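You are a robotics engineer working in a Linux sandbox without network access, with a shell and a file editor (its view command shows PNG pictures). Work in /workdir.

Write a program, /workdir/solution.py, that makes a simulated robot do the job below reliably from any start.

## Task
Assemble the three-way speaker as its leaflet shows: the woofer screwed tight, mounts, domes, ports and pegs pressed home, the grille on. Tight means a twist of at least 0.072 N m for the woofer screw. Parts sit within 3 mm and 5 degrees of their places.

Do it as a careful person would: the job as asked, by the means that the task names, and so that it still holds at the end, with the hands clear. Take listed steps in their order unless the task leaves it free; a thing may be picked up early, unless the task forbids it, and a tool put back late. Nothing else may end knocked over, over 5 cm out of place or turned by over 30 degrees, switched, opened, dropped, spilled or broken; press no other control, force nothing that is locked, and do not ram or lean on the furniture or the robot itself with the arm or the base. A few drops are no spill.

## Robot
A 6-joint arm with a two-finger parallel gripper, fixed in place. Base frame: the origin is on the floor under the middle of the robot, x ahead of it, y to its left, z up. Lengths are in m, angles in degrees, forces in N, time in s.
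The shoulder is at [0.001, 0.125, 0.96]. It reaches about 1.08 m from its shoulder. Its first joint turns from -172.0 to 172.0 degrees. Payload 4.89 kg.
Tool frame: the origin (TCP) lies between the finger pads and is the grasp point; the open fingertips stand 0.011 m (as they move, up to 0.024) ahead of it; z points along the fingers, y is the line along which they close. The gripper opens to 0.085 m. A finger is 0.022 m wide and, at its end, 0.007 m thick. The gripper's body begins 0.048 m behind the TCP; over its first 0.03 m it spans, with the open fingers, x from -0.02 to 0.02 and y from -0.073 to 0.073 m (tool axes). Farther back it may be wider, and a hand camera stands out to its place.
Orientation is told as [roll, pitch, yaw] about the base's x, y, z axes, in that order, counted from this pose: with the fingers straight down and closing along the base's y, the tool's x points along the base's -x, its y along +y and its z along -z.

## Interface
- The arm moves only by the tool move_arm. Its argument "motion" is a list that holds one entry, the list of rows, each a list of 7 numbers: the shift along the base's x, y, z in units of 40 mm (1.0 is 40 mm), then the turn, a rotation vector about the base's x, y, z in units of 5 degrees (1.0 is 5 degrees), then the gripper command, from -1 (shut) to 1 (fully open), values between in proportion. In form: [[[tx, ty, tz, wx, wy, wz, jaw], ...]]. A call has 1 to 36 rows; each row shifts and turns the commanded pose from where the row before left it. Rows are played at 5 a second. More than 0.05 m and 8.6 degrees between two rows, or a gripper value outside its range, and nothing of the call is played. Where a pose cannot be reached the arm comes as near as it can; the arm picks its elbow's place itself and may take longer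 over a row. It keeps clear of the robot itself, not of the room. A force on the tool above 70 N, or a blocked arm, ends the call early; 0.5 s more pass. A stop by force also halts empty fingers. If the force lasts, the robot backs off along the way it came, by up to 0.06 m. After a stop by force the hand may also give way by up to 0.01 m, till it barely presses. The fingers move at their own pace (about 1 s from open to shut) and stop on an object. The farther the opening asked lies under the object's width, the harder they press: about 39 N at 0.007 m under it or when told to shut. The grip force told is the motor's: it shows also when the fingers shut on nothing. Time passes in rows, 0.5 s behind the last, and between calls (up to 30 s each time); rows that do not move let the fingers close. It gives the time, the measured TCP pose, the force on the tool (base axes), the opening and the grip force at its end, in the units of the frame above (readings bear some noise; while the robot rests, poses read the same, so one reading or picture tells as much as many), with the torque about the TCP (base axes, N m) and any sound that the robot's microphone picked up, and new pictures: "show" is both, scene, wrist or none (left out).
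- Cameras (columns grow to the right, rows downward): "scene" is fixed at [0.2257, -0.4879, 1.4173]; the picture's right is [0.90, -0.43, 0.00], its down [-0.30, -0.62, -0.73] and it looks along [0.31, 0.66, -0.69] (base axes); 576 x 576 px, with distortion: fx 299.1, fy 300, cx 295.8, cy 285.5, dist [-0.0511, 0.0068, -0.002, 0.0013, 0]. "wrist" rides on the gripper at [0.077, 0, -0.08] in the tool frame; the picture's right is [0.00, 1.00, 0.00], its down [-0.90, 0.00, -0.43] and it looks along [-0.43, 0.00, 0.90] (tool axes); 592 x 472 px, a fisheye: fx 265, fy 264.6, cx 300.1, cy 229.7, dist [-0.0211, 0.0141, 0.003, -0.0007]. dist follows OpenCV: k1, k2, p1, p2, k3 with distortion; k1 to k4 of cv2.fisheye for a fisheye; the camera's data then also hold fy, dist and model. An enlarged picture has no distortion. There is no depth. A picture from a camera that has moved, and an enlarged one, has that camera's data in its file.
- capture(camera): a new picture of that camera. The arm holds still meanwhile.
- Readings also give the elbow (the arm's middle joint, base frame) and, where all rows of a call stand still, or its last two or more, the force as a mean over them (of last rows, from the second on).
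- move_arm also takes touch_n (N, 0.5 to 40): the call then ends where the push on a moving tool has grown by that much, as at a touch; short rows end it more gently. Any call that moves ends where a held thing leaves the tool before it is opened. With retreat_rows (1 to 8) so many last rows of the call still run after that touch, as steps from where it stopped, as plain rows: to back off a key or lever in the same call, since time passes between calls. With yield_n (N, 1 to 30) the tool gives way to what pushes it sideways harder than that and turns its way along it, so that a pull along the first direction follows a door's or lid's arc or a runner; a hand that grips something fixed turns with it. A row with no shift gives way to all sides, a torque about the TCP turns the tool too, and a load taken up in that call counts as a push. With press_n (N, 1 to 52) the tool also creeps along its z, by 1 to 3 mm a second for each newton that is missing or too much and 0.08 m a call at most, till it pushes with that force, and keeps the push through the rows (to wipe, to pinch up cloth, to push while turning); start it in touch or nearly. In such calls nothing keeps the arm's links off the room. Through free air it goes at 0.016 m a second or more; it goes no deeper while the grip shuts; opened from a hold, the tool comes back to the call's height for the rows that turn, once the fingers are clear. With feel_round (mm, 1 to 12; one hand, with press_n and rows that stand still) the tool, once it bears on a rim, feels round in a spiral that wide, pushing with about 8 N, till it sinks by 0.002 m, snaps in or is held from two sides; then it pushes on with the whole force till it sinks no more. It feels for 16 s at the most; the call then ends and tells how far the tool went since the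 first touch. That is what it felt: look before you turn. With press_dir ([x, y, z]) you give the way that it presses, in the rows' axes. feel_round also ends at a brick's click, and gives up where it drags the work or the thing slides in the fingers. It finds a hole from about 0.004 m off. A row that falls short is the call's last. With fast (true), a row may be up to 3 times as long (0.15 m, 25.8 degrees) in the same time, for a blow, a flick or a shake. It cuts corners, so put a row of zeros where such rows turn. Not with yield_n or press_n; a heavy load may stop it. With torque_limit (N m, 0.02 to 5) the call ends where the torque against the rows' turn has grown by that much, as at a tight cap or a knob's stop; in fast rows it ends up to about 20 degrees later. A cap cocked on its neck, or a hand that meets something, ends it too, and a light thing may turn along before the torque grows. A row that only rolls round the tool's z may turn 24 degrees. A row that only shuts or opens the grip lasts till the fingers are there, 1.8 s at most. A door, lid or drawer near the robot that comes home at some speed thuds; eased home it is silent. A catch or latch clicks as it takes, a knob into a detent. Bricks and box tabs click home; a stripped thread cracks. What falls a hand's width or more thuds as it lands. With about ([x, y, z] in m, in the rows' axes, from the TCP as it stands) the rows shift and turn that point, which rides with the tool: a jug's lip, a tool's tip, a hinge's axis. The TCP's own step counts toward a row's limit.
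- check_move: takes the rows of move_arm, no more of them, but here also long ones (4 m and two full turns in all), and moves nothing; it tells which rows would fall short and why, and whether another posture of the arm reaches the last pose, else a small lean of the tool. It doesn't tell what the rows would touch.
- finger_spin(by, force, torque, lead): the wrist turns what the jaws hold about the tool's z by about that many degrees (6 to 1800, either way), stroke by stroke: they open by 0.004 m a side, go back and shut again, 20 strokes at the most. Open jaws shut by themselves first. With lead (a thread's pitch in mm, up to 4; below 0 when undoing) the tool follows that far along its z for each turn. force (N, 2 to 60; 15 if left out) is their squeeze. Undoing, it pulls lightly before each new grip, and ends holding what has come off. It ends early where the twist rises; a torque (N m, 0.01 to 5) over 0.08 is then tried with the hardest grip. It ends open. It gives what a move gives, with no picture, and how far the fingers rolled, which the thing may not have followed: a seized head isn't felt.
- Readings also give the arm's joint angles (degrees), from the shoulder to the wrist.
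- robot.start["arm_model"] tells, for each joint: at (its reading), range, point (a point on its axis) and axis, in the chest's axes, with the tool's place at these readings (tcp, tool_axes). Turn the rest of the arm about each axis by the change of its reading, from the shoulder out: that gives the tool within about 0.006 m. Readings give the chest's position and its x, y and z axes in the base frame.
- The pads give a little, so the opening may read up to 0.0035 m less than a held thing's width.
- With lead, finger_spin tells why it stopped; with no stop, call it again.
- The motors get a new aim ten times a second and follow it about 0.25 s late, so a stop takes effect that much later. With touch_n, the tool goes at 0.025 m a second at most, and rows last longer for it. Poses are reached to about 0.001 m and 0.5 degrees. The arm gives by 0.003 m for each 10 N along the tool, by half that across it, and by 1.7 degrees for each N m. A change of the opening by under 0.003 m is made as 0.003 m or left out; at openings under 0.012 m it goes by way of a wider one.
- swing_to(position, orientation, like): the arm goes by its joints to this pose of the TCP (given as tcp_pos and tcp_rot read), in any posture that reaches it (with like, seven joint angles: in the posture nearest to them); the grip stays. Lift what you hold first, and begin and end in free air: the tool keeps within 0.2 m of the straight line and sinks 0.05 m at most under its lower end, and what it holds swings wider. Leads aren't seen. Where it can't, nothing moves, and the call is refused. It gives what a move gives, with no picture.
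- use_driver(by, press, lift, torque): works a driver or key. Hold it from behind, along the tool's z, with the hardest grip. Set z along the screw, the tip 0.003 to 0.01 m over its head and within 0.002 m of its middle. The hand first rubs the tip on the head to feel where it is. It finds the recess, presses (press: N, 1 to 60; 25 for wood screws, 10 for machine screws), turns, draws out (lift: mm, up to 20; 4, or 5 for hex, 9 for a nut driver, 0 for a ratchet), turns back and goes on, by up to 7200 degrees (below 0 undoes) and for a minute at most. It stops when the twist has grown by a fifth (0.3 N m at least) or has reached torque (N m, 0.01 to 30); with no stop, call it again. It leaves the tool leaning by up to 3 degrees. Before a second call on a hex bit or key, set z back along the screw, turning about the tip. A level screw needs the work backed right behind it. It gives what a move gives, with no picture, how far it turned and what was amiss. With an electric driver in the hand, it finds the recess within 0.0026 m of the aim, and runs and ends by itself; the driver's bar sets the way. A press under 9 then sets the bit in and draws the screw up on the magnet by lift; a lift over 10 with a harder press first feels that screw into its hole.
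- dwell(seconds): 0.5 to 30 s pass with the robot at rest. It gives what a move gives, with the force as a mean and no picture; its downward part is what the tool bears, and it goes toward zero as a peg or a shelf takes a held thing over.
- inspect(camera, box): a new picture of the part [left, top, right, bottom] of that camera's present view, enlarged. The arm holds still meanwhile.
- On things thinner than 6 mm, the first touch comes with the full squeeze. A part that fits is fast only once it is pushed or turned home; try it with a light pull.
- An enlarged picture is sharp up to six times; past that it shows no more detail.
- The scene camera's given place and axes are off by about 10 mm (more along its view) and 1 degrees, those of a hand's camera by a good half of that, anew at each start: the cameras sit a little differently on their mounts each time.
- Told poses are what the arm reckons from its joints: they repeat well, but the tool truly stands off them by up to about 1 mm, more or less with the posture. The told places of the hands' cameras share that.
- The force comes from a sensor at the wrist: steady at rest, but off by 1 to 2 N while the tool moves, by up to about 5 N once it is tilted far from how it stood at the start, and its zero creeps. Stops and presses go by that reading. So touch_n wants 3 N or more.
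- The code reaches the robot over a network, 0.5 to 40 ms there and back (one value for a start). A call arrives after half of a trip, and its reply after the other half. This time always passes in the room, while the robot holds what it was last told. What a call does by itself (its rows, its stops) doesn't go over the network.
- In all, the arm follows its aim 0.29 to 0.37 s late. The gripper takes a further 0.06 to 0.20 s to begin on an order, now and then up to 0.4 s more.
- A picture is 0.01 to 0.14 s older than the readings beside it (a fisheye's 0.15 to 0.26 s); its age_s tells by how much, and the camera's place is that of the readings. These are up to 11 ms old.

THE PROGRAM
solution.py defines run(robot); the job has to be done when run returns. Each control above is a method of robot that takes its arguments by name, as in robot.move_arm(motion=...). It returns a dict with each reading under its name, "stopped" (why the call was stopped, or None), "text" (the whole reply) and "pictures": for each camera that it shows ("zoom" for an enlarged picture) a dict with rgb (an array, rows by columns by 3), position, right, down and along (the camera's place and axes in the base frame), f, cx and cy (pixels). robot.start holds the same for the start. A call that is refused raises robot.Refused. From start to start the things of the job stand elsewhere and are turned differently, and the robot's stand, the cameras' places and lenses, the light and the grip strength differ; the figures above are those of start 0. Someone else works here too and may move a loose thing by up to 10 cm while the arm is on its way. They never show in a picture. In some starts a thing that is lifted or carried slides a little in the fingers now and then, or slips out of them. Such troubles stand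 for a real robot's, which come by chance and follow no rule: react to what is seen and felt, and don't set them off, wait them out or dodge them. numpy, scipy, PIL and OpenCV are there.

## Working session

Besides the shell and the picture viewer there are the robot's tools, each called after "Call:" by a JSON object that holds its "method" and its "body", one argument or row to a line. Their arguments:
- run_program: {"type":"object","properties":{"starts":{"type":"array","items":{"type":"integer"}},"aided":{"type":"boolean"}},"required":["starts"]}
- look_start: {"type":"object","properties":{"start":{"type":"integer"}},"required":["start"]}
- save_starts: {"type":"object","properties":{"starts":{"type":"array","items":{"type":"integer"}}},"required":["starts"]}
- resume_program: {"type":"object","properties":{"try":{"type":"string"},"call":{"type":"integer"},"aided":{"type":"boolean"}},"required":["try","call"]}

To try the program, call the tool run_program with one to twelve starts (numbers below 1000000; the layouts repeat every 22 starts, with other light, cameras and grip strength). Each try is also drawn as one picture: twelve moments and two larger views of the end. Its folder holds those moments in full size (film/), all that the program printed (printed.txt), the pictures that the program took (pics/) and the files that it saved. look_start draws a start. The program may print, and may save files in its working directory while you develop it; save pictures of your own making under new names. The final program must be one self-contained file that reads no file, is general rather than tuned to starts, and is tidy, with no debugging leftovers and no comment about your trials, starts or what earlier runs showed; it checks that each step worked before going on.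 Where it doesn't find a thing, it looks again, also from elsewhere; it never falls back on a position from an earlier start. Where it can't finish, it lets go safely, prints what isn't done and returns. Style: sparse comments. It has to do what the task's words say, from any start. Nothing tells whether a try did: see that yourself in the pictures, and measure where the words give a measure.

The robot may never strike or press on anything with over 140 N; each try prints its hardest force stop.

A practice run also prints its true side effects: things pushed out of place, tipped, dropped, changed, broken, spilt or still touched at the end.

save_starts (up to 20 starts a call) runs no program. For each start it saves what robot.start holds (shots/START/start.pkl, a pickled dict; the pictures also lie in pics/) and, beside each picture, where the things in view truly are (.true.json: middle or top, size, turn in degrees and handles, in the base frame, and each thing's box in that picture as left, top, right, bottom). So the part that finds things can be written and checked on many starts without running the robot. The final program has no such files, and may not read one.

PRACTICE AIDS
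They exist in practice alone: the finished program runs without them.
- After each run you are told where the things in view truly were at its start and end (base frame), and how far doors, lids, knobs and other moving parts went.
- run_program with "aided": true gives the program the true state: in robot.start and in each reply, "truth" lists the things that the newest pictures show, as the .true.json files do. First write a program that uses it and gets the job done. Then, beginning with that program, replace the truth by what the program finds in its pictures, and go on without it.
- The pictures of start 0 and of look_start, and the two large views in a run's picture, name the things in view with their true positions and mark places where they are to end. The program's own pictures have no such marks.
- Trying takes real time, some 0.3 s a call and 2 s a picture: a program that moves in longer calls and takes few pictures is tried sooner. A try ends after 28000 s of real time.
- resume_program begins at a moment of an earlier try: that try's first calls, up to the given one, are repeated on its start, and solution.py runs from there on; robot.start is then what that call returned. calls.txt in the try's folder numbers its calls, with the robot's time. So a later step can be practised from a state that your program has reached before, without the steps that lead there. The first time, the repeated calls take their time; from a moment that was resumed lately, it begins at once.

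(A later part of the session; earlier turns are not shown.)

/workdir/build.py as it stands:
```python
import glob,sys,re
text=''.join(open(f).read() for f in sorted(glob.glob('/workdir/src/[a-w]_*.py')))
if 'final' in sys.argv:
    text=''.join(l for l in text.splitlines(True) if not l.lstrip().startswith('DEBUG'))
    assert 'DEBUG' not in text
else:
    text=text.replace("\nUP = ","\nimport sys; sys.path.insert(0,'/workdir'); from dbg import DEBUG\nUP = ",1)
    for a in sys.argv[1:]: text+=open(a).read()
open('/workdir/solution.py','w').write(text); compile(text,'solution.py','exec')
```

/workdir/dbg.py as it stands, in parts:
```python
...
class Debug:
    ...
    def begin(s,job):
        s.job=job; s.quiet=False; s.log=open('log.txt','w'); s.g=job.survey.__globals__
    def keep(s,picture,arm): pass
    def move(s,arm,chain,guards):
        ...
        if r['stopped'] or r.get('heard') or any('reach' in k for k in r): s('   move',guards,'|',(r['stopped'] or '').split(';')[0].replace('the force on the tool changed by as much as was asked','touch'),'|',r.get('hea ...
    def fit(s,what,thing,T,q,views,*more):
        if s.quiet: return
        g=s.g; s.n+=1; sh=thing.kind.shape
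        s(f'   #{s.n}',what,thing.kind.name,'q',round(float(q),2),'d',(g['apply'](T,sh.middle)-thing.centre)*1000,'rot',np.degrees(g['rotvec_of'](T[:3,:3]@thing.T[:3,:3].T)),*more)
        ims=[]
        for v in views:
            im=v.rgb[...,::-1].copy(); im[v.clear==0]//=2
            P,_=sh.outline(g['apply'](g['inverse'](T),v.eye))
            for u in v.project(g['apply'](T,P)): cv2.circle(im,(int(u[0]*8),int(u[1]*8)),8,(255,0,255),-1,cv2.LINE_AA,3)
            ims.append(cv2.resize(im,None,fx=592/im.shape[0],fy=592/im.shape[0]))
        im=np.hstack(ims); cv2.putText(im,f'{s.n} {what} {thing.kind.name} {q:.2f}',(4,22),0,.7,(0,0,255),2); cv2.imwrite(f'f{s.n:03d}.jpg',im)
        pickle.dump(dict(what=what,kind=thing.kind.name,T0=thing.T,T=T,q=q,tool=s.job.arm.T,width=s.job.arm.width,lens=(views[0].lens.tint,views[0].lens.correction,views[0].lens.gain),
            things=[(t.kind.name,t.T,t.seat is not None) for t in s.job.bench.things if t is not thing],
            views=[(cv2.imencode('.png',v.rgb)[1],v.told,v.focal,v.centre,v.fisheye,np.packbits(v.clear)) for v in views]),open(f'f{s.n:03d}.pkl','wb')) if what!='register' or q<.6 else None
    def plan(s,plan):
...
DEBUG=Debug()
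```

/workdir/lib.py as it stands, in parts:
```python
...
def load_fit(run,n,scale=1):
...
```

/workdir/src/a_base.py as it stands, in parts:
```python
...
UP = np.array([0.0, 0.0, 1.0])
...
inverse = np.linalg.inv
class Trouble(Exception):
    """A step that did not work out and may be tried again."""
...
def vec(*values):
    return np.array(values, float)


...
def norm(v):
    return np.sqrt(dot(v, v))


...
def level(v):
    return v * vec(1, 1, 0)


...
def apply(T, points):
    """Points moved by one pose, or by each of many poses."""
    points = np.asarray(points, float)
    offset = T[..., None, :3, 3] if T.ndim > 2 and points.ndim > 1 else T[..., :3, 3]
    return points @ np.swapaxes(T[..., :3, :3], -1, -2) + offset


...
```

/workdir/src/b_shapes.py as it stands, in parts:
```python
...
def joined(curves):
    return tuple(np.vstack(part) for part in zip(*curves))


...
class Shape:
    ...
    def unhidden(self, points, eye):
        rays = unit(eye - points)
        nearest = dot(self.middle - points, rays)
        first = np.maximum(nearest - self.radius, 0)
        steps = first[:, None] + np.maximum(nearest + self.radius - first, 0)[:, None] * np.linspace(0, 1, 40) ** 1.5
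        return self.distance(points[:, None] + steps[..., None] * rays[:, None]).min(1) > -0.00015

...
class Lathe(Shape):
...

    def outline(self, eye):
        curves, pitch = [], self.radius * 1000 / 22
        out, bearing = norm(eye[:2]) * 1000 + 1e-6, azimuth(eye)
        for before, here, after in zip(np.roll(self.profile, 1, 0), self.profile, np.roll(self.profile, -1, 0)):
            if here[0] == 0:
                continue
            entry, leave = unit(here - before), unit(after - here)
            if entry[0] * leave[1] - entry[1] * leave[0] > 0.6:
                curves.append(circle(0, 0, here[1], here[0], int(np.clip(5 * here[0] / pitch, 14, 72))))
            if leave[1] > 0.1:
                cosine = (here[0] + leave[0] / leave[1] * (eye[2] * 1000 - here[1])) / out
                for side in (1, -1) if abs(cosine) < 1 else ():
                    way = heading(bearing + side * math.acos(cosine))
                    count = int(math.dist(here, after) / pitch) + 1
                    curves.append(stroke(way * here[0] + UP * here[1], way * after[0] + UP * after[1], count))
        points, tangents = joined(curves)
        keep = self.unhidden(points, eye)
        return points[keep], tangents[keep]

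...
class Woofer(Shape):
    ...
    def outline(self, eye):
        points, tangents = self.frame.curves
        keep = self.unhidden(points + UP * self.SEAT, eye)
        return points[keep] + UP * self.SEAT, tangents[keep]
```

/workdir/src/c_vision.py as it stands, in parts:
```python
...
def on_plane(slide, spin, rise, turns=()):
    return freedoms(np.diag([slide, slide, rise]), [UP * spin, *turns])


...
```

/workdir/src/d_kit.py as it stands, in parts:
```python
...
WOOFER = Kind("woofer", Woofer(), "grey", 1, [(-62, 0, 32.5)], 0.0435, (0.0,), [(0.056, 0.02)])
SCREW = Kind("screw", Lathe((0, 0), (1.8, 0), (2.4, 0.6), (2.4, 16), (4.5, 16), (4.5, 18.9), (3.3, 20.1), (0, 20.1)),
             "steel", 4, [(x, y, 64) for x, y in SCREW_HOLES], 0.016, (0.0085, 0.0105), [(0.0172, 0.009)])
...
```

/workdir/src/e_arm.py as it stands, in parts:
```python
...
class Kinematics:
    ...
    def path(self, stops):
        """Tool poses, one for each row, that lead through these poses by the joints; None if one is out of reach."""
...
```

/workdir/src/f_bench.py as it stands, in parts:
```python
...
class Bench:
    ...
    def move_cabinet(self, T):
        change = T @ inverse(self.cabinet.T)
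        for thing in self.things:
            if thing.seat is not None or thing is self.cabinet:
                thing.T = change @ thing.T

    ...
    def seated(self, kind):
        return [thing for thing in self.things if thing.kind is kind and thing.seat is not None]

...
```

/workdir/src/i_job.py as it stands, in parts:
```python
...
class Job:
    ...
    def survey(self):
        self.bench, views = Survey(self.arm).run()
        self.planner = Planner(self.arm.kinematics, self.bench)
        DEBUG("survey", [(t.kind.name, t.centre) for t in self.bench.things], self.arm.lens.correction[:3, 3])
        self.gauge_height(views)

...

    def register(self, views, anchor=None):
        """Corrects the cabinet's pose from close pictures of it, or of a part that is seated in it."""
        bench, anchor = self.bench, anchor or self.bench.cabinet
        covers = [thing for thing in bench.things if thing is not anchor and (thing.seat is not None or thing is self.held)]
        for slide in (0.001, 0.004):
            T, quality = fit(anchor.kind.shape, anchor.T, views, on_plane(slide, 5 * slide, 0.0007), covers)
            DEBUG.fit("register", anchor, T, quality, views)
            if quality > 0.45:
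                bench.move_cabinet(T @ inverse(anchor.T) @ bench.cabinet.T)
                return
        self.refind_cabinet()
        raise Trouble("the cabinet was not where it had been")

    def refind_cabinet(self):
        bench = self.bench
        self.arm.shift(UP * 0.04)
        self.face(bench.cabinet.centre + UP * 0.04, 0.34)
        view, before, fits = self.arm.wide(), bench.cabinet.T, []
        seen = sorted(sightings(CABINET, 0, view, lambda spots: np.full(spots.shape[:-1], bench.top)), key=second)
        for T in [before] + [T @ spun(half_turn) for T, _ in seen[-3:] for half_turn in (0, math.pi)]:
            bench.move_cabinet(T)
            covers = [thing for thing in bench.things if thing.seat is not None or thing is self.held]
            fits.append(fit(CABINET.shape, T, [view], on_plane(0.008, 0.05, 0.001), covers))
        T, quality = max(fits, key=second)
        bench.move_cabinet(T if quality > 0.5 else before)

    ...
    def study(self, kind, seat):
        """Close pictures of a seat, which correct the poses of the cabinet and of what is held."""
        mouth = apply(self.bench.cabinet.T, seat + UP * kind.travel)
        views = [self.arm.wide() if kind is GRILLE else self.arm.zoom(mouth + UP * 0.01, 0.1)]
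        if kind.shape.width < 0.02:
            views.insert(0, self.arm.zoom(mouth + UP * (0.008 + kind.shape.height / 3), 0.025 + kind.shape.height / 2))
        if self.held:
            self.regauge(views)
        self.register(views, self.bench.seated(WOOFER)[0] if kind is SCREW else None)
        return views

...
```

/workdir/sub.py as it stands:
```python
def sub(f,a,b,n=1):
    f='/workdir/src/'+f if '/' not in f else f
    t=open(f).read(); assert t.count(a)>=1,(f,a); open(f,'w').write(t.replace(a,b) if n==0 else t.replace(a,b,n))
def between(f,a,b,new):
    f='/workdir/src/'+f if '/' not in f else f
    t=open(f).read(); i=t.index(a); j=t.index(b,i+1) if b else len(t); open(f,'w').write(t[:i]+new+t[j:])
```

```bash
cd /workdir; grep -n "333.6\|346.4" runs/026_start34/calls.txt; python3 - <<'EOF'
from sub import *
# outlines with visible bottom edges; registration on the cabinet together with the woofer
sub('b_shapes.py','''    def outline(self, eye):
        return self.curves
''','''    def outline(self, eye):
        points, tangents = self.curves
        if self.height > 0.03:
            return points, tangents
        seen = self.unhidden(level(points), eye)
        return np.vstack([points, level(points)[seen]]), np.vstack([tangents, tangents[seen]])
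''')
sub('b_shapes.py','''        points, tangents = self.frame.curves
        keep = self.unhidden(points + UP * self.SEAT, eye)
        return points[keep] + UP * self.SEAT, tangents[keep]
''','''        points, tangents = self.frame.outline(eye - UP * self.SEAT)
        keep = self.unhidden(points + UP * self.SEAT, eye) & ((points[:, 2] > 0) | (norm(points) > 0.04))
        return points[keep] + UP * self.SEAT, tangents[keep]


class Group(Shape):
    """Shapes that move as one, each with its pose in the frame of the first."""

    def __init__(self, members):
        self.members, self.middle, self.radius = members, members[0][0].middle, members[0][0].radius

    def outline(self, eye):
        outlines = [(shape.outline(apply(inverse(T), eye)), T) for shape, T in self.members]
        return joined((apply(T, points), tangents @ T[:3, :3].T) for (points, tangents), T in outlines)
''')
between('i_job.py','    def register(','    def refind_cabinet','''    def register(self, views):
        """Corrects the cabinet's pose from close pictures of it and of the woofer in it."""
        bench, before = self.bench, self.bench.cabinet.T
        woofers = [woofer for woofer in bench.seated(WOOFER) if bench.seated(SCREW) or self.held]
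        group = Group([(thing.kind.shape, inverse(before) @ thing.T) for thing in [bench.cabinet, *woofers]])
        covers = [thing for thing in bench.things if thing.seat is not None or thing is self.held]
        for slide in (0.001, 0.004):
            T, quality = fit(group, before, views, on_plane(slide, 5 * slide, 0.0007), covers)
            DEBUG.fit("register", bench.cabinet, T, quality, views, shape=group)
            if quality > 0.55:
                bench.move_cabinet(T)
                return
        self.refind_cabinet()
        raise Trouble("the cabinet was not where it had been")

''')
sub('i_job.py','self.register(views, self.bench.seated(WOOFER)[0] if kind is SCREW else None)','self.register(views)')
sub('/workdir/dbg.py','views,*more):','views,*more,shape=None):')
sub('/workdir/dbg.py','sh=thing.kind.shape','sh=shape or thing.kind.shape')
sub('/workdir/dbg.py',"if what!='register' or q<.6 else None","if what!='register' or q<.7 else None")
sub('/workdir/dbg.py',"s.g=job.survey.__globals__","s.g=job.survey.__globals__\n        if 'arm_model' in job.arm.robot.start: pickle.dump(job.arm.robot.start,open('start.pkl','wb'))")
EOF
cat > t39.py <<'EOF'
from lib import *
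import os
for run in ('runs/026_start34','runs/026_start28'):
  for n in range(9,63):
    if not os.path.exists(f'{run}/f{n:03d}.pkl'): continue
    d,b,t,views=load_fit(run,n)
    if d['what']!='regauge' or d['kind']!='screw': continue
    t.T=d['T']; w=[x for x in b.things if x.kind is WOOFER][0]; C=b.cabinet.T
    out=[]
    hole=min(apply(C,np.array(SCREW.seats)/1000+UP*.016),key=lambda p:norm(p-t.centre)); local=apply(inverse(C),hole)
    for members in ([b.cabinet,w],[b.cabinet],[w]):
        g=Group([(x.kind.shape,inverse(C)@x.T) for x in members]); g.middle=local
        T,q=fit(g,C,views,on_plane(.0015,.005,.0007),[x for x in b.things if x.seat is not None]+[t])
        out.append(f'{q:.2f} {((apply(T,local)-vec(*hole.round(2)))*1000).round(1)}')
    print(run[-2:],n,hole.round(2),*out)
EOF
python3 t39.py
```

```text
209:209 333.6 s move_arm
210:210 333.6 s inspect
211:211 333.6 s inspect
214:214 346.4 s move_arm
215:215 346.4 s inspect
333:333 673.8 s move_arm
34 11 [0.65 0.43 0.8 ] 0.96 [ 1.2 -1.2 -0.3] 0.97 [ 1.3 -1.2 -0.4] 0.96 [ 1.2 -1.3 -0.3]
34 13 [0.65 0.43 0.8 ] 0.93 [ 1.3 -1.3 -0.4] 0.97 [ 1.3 -1.2 -0.6] 0.88 [ 1.2 -1.2 -0.3]
34 18 [0.61 0.37 0.8 ] 0.89 [ 0.4 -2.7  0. ] 0.95 [ 0.2 -2.9 -0.2] 0.90 [ 0.5 -2.6  0. ]
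34 20 [0.61 0.37 0.8 ] 0.88 [ 0.5 -2.3 -0.1] 0.94 [ 0.2 -2.6 -0.2] 0.89 [ 0.7 -2.2 -0.2]
34 26 [0.67 0.33 0.8 ] 0.89 [ 2.  -3.3 -0.1] 0.95 [ 1.9 -3.7 -0.2] 0.87 [ 2.  -3.2 -0.2]
34 28 [0.67 0.33 0.8 ] 0.85 [ 2.6 -3.4  0.1] 0.89 [ 2.6 -3.6 -0. ] 0.90 [ 2.3 -3.   0. ]
34 30 [0.67 0.33 0.8 ] 0.88 [ 2.1 -3.5 -0.3] 0.92 [ 1.9 -3.8 -0.4] 0.87 [ 2.  -3.4 -0.2]
34 32 [0.67 0.32 0.8 ] 0.90 [ 2.1  6.6 -0.2] 0.74 [ 2.1  6.2 -0.4] 0.96 [ 1.9  6.8 -0.3]
34 34 [0.67 0.32 0.8 ] 0.90 [ 1.9  6.1 -0.3] 0.91 [ 1.9  6.  -0.4] 0.88 [ 1.6  6.6 -0.3]
34 36 [0.67 0.32 0.8 ] 0.89 [ 2.1  6.4 -0.1] 0.88 [ 2.   6.2 -0.4] 0.92 [ 2.   6.7 -0.3]
34 38 [0.67 0.32 0.8 ] 0.87 [ 2.   6.2 -0.4] 0.91 [ 2.   6.1 -0.4] 0.85 [ 1.4  6.8 -0.3]
34 40 [0.67 0.32 0.8 ] 0.85 [ 1.9  6.2 -0.3] 0.85 [ 1.8  6.  -0.5] 0.90 [ 1.8  6.5 -0.4]
34 42 [0.67 0.32 0.8 ] 0.88 [ 1.9  6.  -0.3] 0.93 [ 1.9  6.  -0.4] 0.70 [ 1.1  6.9 -0.2]
34 44 [0.67 0.32 0.8 ] 0.88 [2.  6.3 0.1] 0.90 [ 2.   6.1 -0.2] 0.89 [ 2.   6.7 -0.1]
34 46 [0.67 0.32 0.8 ] 0.81 [ 1.9  6.4 -0.2] 0.84 [ 1.9  6.3 -0.3] 0.78 [ 2.   6.6 -0.1]
34 49 [0.67 0.32 0.8 ] 0.89 [ 2.   6.4 -0. ] 0.89 [ 2.   6.2 -0.3] 0.91 [ 2.   6.6 -0.1]
34 51 [0.67 0.33 0.8 ] 0.92 [ 1.8 -3.8  0. ] 0.97 [ 1.6 -4.1 -0.1] 0.93 [ 1.7 -3.7  0. ]
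34 57 [0.71 0.39 0.8 ] 0.92 [ 2.6 -2.2 -0.2] 0.98 [ 2.8 -2.2 -0.3] 0.89 [ 2.8 -2.   0.2]
34 59 [0.71 0.39 0.8 ] 0.89 [ 3.  -2.4 -0.9] 0.95 [ 3.  -2.3 -1.1] 0.87 [ 3.3 -1.7 -0.1]
28 11 [0.75 0.52 0.8 ] 0.92 [ 3.7 -1.9 -1.4] 0.89 [ 3.8 -1.9 -1.6] 0.95 [ 3.7 -1.9 -1.4]
28 13 [0.75 0.52 0.8 ] 0.93 [ 3.8 -2.2 -1.5] 0.92 [ 3.9 -2.2 -1.6] 0.94 [ 3.6 -2.1 -1.6]
28 18 [0.7  0.57 0.8 ] 0.91 [-1.5 -4.6 -1.4] 0.90 [-1.4 -4.3 -1.5] 0.94 [-1.4 -4.8 -1.5]
28 20 [0.7  0.57 0.8 ] 0.91 [-1.4 -5.  -1.3] 0.93 [-1.4 -4.6 -1.4] 0.92 [-1.3 -5.1 -1.4]
28 26 [0.65 0.51 0.8 ] 0.85 [ 1.  -0.3 -1.3] 0.92 [ 0.6 -0.2 -1.4] 0.82 [ 1.2 -0.3 -1.5]
28 28 [0.65 0.51 0.8 ] 0.77 [ 0.6 -0.3 -1.7] 0.84 [ 0.5 -0.3 -1.8] 0.47 [ 1.3 -0.3 -1.8]
28 31 [0.65 0.51 0.8 ] 0.91 [ 0.9 -0.5 -1.4] 0.96 [ 0.6 -0.4 -1.5] 0.73 [ 0.5 -0.5 -0.9]
28 33 [0.65 0.51 0.8 ] 0.73 [ 0.3 -0.4 -1.7] 0.88 [ 0.2 -0.3 -1.7] 0.68 [ 0.5 -0.5 -1.1]
28 36 [0.65 0.51 0.8 ] 0.86 [ 0.9 -0.3 -1.5] 0.93 [ 0.4 -0.3 -1.5] 0.68 [ 0.6 -0.4 -1.1]
28 38 [0.65 0.51 0.8 ] 0.76 [ 0.6 -0.4 -1.4] 0.86 [ 0.6 -0.4 -1.5] 0.53 [ 1.  -0.5 -1.3]
28 41 [0.65 0.51 0.8 ] 0.85 [ 0.7 -0.2 -1.6] 0.95 [ 0.5 -0.3 -1.6] 0.79 [ 0.7 -0.4 -1.3]
28 43 [0.65 0.51 0.8 ] 0.71 [ 0.7 -0.3 -1.7] 0.84 [ 0.6 -0.3 -1.7] 0.50 [ 1.6 -0.5 -1.4]
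28 46 [0.65 0.51 0.8 ] 0.83 [ 0.8 -0.4 -1.5] 0.93 [ 0.5 -0.3 -1.6] 0.77 [ 0.9 -0.4 -1.4]
28 48 [0.65 0.51 0.8 ] 0.74 [ 0.5 -0.6 -1.5] 0.86 [ 0.5 -0.6 -1.6] 0.62 [ 1.2 -0.6 -1.6]
28 51 [0.65 0.51 0.8 ] 0.84 [ 0.8 -0.5 -1.6] 0.93 [ 0.5 -0.4 -1.7] 0.74 [ 0.8 -0.6 -1.5]
28 53 [0.65 0.51 0.8 ] 0.70 [ 0.4 -0.4 -1.6] 0.84 [ 0.4 -0.4 -1.7] 0.50 [ 1.1 -0.5 -1.7]
```

```bash
cd /workdir && ls && wc -l src/* && cat build.py && cat src/a_base.py src/b_shapes.py
```

```text
E1.pkl
__pycache__
build.py
collect.py
data
dbg.py
dev.py
held.pkl
lib.py
mont.py
o1
o2
old
pics
runs
shots
show.py
show_truth.py
solution.py
src
start0
sub.py
t1.py
t10.py
t11.py
t12.py
t13.py
t14.py
t15.py
t16.py
t17.py
t18.py
t19.py
t2.py
t20.py
t21.py
t22.py
t23.py
t24.py
t25.py
t26.py
t27.py
t28.py
t29.py
t3.py
t30.py
t31.py
t32.py
t33.py
t34.py
t35.py
t36.py
t37.py
t38.py
t39.py
t4.py
t5.py
t6.py
t7.py
t8.py
t9.py
v
      0 src/__pycache__
    131 src/a_base.py
    176 src/b_shapes.py
    233 src/c_vision.py
    100 src/d_kit.py
    114 src/e_arm.py
    297 src/f_bench.py
    272 src/g_plan.py
     81 src/h_drive.py
    519 src/i_job.py
   1923 totalwc: src/__pycache__: Is a directory
```

```bash
cd /workdir && cat src/c_vision.py src/d_kit.py
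```

```text
# ---------------------------------------------------------------- pictures and outline fitting

def told_camera(picture):
    return pose(axes(vec(*picture["along"]), vec(*picture["right"])), picture["position"])


def chroma(rgb):
    red, green, blue = cv2.split(np.log(cv2.GaussianBlur(rgb.astype(np.float32), (0, 0), 0.8) + 8))
    return green - red, green - blue


def mat_tint(pictures):
    """The chroma that the green mat has in one camera's pictures."""
    a, b = (np.concatenate([c.ravel() for c in part]) for part in zip(*(chroma(p["rgb"]) for p in pictures)))
    green = (a + b > 0.24) & (a > 0.09) & (b > 0.04)
    return (float(np.median(a[green])), float(np.median(b[green]))) if green.mean() > 0.01 else (0.19, 0.16)


@dataclass
class Lens:
    """How the hand camera differs from what is told of it."""
    tint: tuple
    correction: np.ndarray = field(default_factory=pose)
    gain: float = 1.0


class View:
    """A picture, the pose of its camera, and the part of it that is not hidden."""

    def __init__(self, picture, lens):
        self.rgb, self.lens = np.asarray(picture["rgb"]), lens
        self.told = told_camera(picture)
        self.focal = vec(picture["f"], picture.get("fy", picture["f"]))
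        self.centre = vec(picture["cx"], picture["cy"]) - 0.5
        self.fisheye = picture["dist"] if picture.get("model") == "fisheye" else None
        self.clear = np.pad(np.ones(np.array(self.rgb.shape[:2]) - 6, np.uint8), 3)
        if self.fisheye is not None:
            rows, columns = np.indices(self.clear.shape)
            self.clear[np.hypot(columns - self.centre[0], rows - self.centre[1]) > 1.06 * self.focal[0]] = 0
        self.slopes, self.colours = {}, {}

    @property
    def camera(self):
        return self.told @ self.lens.correction

    @property
    def eye(self):
        return self.camera[:3, 3]

    def project(self, points, lens=None):
        lens = lens or self.lens
        local = apply(inverse(self.told @ lens.correction), points)
        xy = local[..., :2] / np.maximum(local[..., 2:], 1e-4)
        if self.fisheye is not None:
            radius = np.maximum(norm(xy), 1e-9)
            theta = np.arctan(radius)
            xy = xy * (theta / radius * np.polyval([*self.fisheye[::-1], 1], theta ** 2))[..., None]
        return np.clip(xy * self.focal * lens.gain + self.centre, -5000, 5000)

    def sees(self, points):
        return lookup(self.clear, self.project(points)) > 0

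    def pixel_size(self, point):
        local = apply(inverse(self.camera), point)
        return (max(local[2], 1e-3) if self.fisheye is None else norm(local)) / self.focal[0]

    def cover(self, image, points, value):
        cv2.fillConvexPoly(image, cv2.convexHull(np.round(self.project(points)).astype(np.int32)), value)

    def colour(self, material):
        """How much each pixel looks like this material, from 0 to 255."""
        if (material, self.lens.tint) not in self.colours:
            a, b = (channel - offset for channel, offset in zip(chroma(self.rgb), self.lens.tint))
            mat = ramp(np.hypot(a, b), 0.1, 0.06)
            grey = ramp(a, -0.04, -0.11) * ramp(a, -0.33, -0.27) * ramp(b, 0.05, -0.02)
            daylight = (self.rgb[..., 1] * mat).sum() / mat.sum() if mat.mean() > 0.02 else 125
            shares = {"mat": mat, "grey": grey, "black": grey * ramp(self.rgb[..., 1] / daylight, 1.0, 0.8),
                      "steel": np.maximum(grey, 0.5 * (1 - mat)), "brass": ramp(b, 0.25, 0.6),
                      "walnut": ramp(a, -0.3, -0.44) * ramp(b, 0.3, 0.2),
                      "wood": ramp(a, -0.2, -0.28) * ramp(b, 0.03, 0.1)}
            self.colours[material, self.lens.tint] = (255 * shares[material]).astype(np.uint8)
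        return self.colours[material, self.lens.tint]

    def shows(self, material, points):
        return lookup(self.colour(material) * self.clear, self.project(points)) / np.float32(255)

    def slope(self, blur):
        """Derivatives along the columns and rows of brightness and two colour differences."""
        if blur not in self.slopes:
            rgb = cv2.GaussianBlur(self.rgb.astype(np.float32), (0, 0), blur)
            light = rgb.mean(2)
            scale = 260 / (light + 40)
            tones = np.dstack([130 * np.log(light + 40), (rgb[..., 0] - rgb[..., 1]) * scale,
                               (rgb[..., 2] - rgb[..., 1]) * scale * 0.6])
            self.slopes[blur] = [(cv2.Scharr(tones, -1, *order, scale=blur) / 2).astype(np.int16)
                                 for order in ((1, 0), (0, 1))]
        return self.slopes[blur]


class Edges:
    """The picture's edges along the normals of a model's outline."""

    def __init__(self, view, shape, T, reach, occluders=()):
        points, tangents = shape.outline(apply(inverse(T), view.eye))
        points, tangents = apply(T, points), tangents @ T[:3, :3].T
        keep = view.sees(points)
        for other in occluders:
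            keep[keep] = other.unhidden(points[keep], view.eye)
        self.view, self.points = view, points[keep]
        self.uv = view.project(self.points)
        self.normals = unit(view.project(self.points + 1e-4 * tangents[keep]) - self.uv)[:, ::-1] * vec(1, -1)
        self.step = 0.5 if reach < 12 else 1.0
        half = int(reach / self.step) + 2
        self.offsets = np.arange(-half, half + 1) * self.step
        spots = self.uv[:, None] + self.offsets[:, None] * self.normals[:, None]
        dx, dy = (lookup(d, spots) / 16 for d in view.slope(0.8 if reach < 12 else 1.2))
        nx, ny = self.normals[:, 0, None, None], self.normals[:, 1, None, None]
        self.strength = norm(dx * nx + dy * ny)
        peak = self.strength >= ndimage.maximum_filter1d(self.strength, 5, axis=1)
        peak[:, [0, -1]] = False
        clean = np.maximum(self.strength - norm(dy * nx - dx * ny) - 1, 0) * peak * lookup(view.clear, spots)
        within = int(max(1.5, 0.0008 / view.pixel_size(T[:3, 3])) / self.step)
        shadow = ndimage.minimum_filter1d(lookup(view.colour("mat"), spots), 2 * within + 1, axis=1) / 255
        self.weight = clean / (clean + 4) * (1 - 0.85 * shadow)

    def rates(self, twists, pivot):
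        """Pixels along the normals for a unit of each twist."""
        moves = twists[:, None, :3] + np.cross(twists[:, None, 3:], self.points - pivot)
        return dot(self.view.project(self.points + 1e-3 * moves) - self.uv, self.normals).T * 1e3

    def agreement(self, shifts, width):
        table = ndimage.gaussian_filter1d(self.weight, width / self.step, axis=1, mode="constant")
        table = np.minimum(table * 2.5 * width / self.step,
                           ndimage.maximum_filter1d(self.weight, int(4 * width / self.step) | 1, axis=1))
        table[:, [0, -1]] = 0
        index = np.clip((shifts - self.offsets[0]) / self.step + 0.5, 0, len(self.offsets) - 1).astype(int)
        return np.take_along_axis(table, index, 1).sum(0)

    def nearest(self, width):
        """For each outline point, the offset of the likeliest edge and its weight."""
        score = self.weight * np.exp(-0.5 * (self.offsets / width) ** 2)
        best, rows = score[:, 1:-1].argmax(1) + 1, np.arange(len(score))
        a, b, c = (self.strength[rows, best + k] for k in (-1, 0, 1))
        fraction = np.clip(0.5 * (a - c) / np.minimum(a - 2 * b + c, -1e-6), -0.5, 0.5)
        return self.offsets[best] + fraction * self.step, self.weight[rows, best]


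def freedoms(slides=(), turns=()):
    """Twists, each scaled to its expected size: slides in metres, turns in radians."""
    return np.array([np.r_[s, 0, 0, 0] for s in slides] + [np.r_[0, 0, 0, t] for t in turns], float)


def on_plane(slide, spin, rise, turns=()):
    return freedoms(np.diag([slide, slide, rise]), [UP * spin, *turns])


def twisted(T, twist, pivot):
    return shifted(swivelled(T, turn(twist[3:]), pivot), twist[:3])


def fit(shape, T, views, twists, occluders=(), pivot=None):
    """The pose near T at which the shape's outline lies on the pictures' edges, and the share that does."""
    pivot = apply(T, shape.middle) if pivot is None else pivot
    extent = norm(norm(twists[:, :3]) + shape.radius * norm(twists[:, 3:]))
    pixel = min((view.pixel_size(pivot) for view in views), default=1.0)
    random = np.random.default_rng(0)
    state = np.zeros(len(twists))

    def survey(reach):
        now = twisted(T, state @ twists, pivot)
        found = [Edges(view, shape, now, reach, occluders) for view in views]
        found = [edges for edges in found if len(edges.points)]
        return found, [edges.rates(twists, pivot + state @ twists[:, :3]) for edges in found]

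    spread = 1.0
    while spread * extent / pixel > 1.2:
        found, rates = survey(min(2.5 * spread * extent / pixel + 2, 150))
        if not found:
            return T, 0.0
        guesses, scatter = np.zeros((1, len(twists))), spread
        for _ in range(3):
            guesses = np.repeat(guesses, 1200 // len(guesses), 0)
            guesses = guesses + scatter * random.normal(size=guesses.shape)
            width = max(0.16 * scatter * extent / pixel, 0.8)
            score = sum(edges.agreement(rate @ guesses.T, width) for edges, rate in zip(found, rates))
            score = score - 0.004 * score.max() * ((state + guesses) ** 2).sum(1)
            guesses, scatter = guesses[np.argsort(-score)[:20]], scatter * 0.4
        state += guesses[0]
        spread *= 0.2
    for width in (2.0, 1.5, 1.2, 1.0):
        found, rates = survey(4)
        if not found:
            return T, 0.0
        offsets, weights = (np.concatenate(x) for x in zip(*(edges.nearest(width) for edges in found)))
        rate, change = np.vstack(rates), np.zeros(len(twists))
        for _ in range(4):
            trust = weights / (1 + ((offsets - rate @ change) / (0.6 * width)) ** 2)
            change = np.linalg.solve(rate.T @ (rate * trust[:, None]) + 4 * np.eye(len(twists)),
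                                     rate.T @ (trust * offsets) - 4 * state)
        state += change
    hits = (weights > 0.2) & (np.abs(offsets - rate @ change) < max(1.2, 0.00025 / pixel))
    return twisted(T, state @ twists, pivot), hits.sum() / max(len(hits), 40)


def calibrate(views, shape, T, doubt, height=None):
    """Corrects the views' lens from a level shape that they show from several sides; gives the shape's pose."""
    matches, lens = [], views[0].lens
    for view in views:
        if view.sees(apply(T, shape.curves[0])).mean() > 0.35:
            seen, quality = fit(shape, T, [view], freedoms(np.eye(3) * doubt, np.eye(3) * 0.012))
            if quality > 0.55:
                edges = Edges(view, shape, seen, 4)
                offsets, weights = edges.nearest(1.0)
                matches.append((view, apply(inverse(seen), edges.points), edges.uv + offsets[:, None] * edges.normals,
                                edges.normals * (weights * (np.abs(offsets) < 1.5))[:, None]))
    if len(matches) < 6:
        raise Trouble("the cabinet was not seen from enough sides")

    def unpack(x):
        return Lens(lens.tint, pose(turn(x[3:6]), x[:3]), 1 + x[6]), twisted(T, np.r_[x[7:10], 0, 0, x[10]], T[:3, 3])

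    def errors(x):
        guess, place = unpack(x)
        return np.concatenate([dot(view.project(apply(place, points), guess) - uv, normals)
                               for view, points, uv, normals in matches]
                              + [x[3:7] * 100, [] if height is None else np.full(400, (place[2, 3] - height) * 1000)])

    rough = least_squares(errors, np.zeros(11), x_scale=0.001).x
    best, T = unpack(least_squares(errors, rough, x_scale=0.001, loss="soft_l1", f_scale=0.3).x)
    lens.correction, lens.gain = best.correction, best.gain
    return T


# ---------------------------------------------------------------- the kit

@dataclass(eq=False)
class Kind:
    name: str
    shape: Shape
    colour: str
    count: int = 1
    seats: list = ()            # where it ends up, in mm in the cabinet's frame
    travel: float = 0.0         # from the mouth of its hole to its seat
    release: tuple = ()         # how far above its seat it may be let go, best first
    grips: tuple = ()           # (height along its axis, width there)
    straddle: tuple = ()        # (height, opening) at which the fingertips bear on it
    spare_grips: tuple = ()     # these serve only to move it

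    @cached_property
    def rests(self):
        """The poses in which it can rest on a level surface; the first is how it is laid out."""
        if not isinstance(self.shape, Lathe):
            return [pose()]
        lying, inverted = self.shape.lying(), pose(FINGERS_DOWN, UP * self.shape.height)
        return [lying, pose(), inverted] if self.shape.height > self.shape.width else [pose(), lying, inverted]


def cup(body, flange, bore, height):
    return Lathe((0, 0), (body - 1, 0), (body, 1), (body, height - 6), (flange, height - 6), (flange, height),
                 (bore, height), (bore, 3), (0, 3))


def dome(body, flange, recess, height):
    return Lathe((0, 0), (body - 1, 0), (body, 1), (body, height - 8), (flange, height - 8), (flange, height - 1),
                 (flange - 1, height), (recess, height), (recess - 1.5, height - 1.5), (0, height - 1.5))


def block(length, pitch, radius):
    return Board((length, 37, 20), [(pitch * (k - 1.5), 0, radius) for k in range(4)])


PEG_HOLES = [(126 * sx, 66 * sy) for sx, sy in CORNERS]
SCREW_HOLES = [(-62 + 37 * sx, 37 * sy) for sx, sy in CORNERS]
PORT_HOLES = [(68, 49), (68, -49)]
CABINET_HOLES = ([(x, y, 4.1) for x, y in PEG_HOLES] + [(x, y, 2.5) for x, y in SCREW_HOLES]
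                 + [(x, y, 13.1) for x, y in PORT_HOLES] + [(-62, 0, 38.2), (24, 0, 26.1), (100, 0, 18.1)])

CABINET = Kind("cabinet", Board((280, 160, 76), CABINET_HOLES, symmetry=1), "wood")
BLOCKS = [Kind("peg block", block(172, 42, 4.4), "wood"), Kind("screw block", block(141, 34, 2.8), "wood")]
WOOFER = Kind("woofer", Woofer(), "grey", 1, [(-62, 0, 32.5)], 0.0435, (0.0,), [(0.056, 0.02)])
SCREW = Kind("screw", Lathe((0, 0), (1.8, 0), (2.4, 0.6), (2.4, 16), (4.5, 16), (4.5, 18.9), (3.3, 20.1), (0, 20.1)),
             "steel", 4, [(x, y, 64) for x, y in SCREW_HOLES], 0.016, (0.0085, 0.0105), [(0.0172, 0.009)])
MOUNTS = [Kind("midrange mount", cup(26, 30, 23, 40), "black", 1, [(24, 0, 42)], 0.034, (0.003, 0.012),
               [(0.038, 0.06)], (0.040, 0.042)),
          Kind("tweeter mount", cup(18, 22, 15, 30), "black", 1, [(100, 0, 52)], 0.024, (0.003, 0.012),
               [(0.028, 0.044)], (0.030, 0.028))]
DOMES = [Kind("midrange dome", dome(22.5, 28, 17, 34), "grey", 1, [(24, 0, 56)], 0.026, (0.003, 0.012),
              [(0.031, 0.056)], (0.034, 0.037)),
         Kind("tweeter dome", dome(14.5, 20, 12, 24), "grey", 1, [(100, 0, 66)], 0.016, (0.003, 0.008),
              [(0.021, 0.04)], (0.024, 0.025))]
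PORT = Kind("port", Lathe((10, 0), (12, 0), (13, 1), (13, 45), (17.5, 45), (17.5, 53), (10, 53)), "grey", 2,
            [(x, y, 31) for x, y in PORT_HOLES], 0.045, (0.003, 0.012, 0.022), [(0.049, 0.035)], (0.053, 0.02),
            [(0.012, 0.026), (0.028, 0.026)])
PEG = Kind("peg", Lathe((0, 0), (3.1, 0), (3.9, 0.8), (3.9, 10), (6.9, 10), (6.9, 40), (2.9, 40), (2.9, 48), (1.2, 51),
                        (0, 51)),
           "brass", 4, [(x, y, 66) for x, y in PEG_HOLES], 0.010, (0.003,), [(0.026, 0.0138), (0.034, 0.0138)],
           (0.040, 0.0085), [(0.017, 0.0138)])
GRILLE = Kind("grille", Board((280, 160, 10), [(x, y, 3.3) for x, y in PEG_HOLES],
                              [(0, 29.3 * k, 112, 10.3) for k in range(-2, 3)]),
              "walnut", 1, [(0, 0, 106)], 0.011, (0.0,), [(0.006, 0.038)], (0.010, 0.022))
PARTS = [WOOFER, SCREW, *MOUNTS, *DOMES, PORT, PEG, GRILLE]


@dataclass(eq=False)
class Thing:
    kind: Kind
    T: np.ndarray
    seat: np.ndarray = None     # its seat in the cabinet's frame, once it is in its hole
    views: list = field(default_factory=list)

    @property
    def centre(self):
        return apply(self.T, self.kind.shape.middle)

    @property
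    def skin(self):
        return apply(self.T, self.kind.shape.skin)

    @property
    def lying(self):
        return abs(self.T[2, 2]) < 0.7

    def distance(self, points):
        return self.kind.shape.distance(apply(inverse(self.T), points))

    def unhidden(self, points, eye):
        ray = unit(eye - points)
        keep = norm(np.cross(self.centre - points, ray)) > self.kind.shape.radius
        if not keep.all():
            keep[~keep] = self.kind.shape.unhidden(apply(inverse(self.T), points[~keep]), apply(inverse(self.T), eye))
        return keep
```

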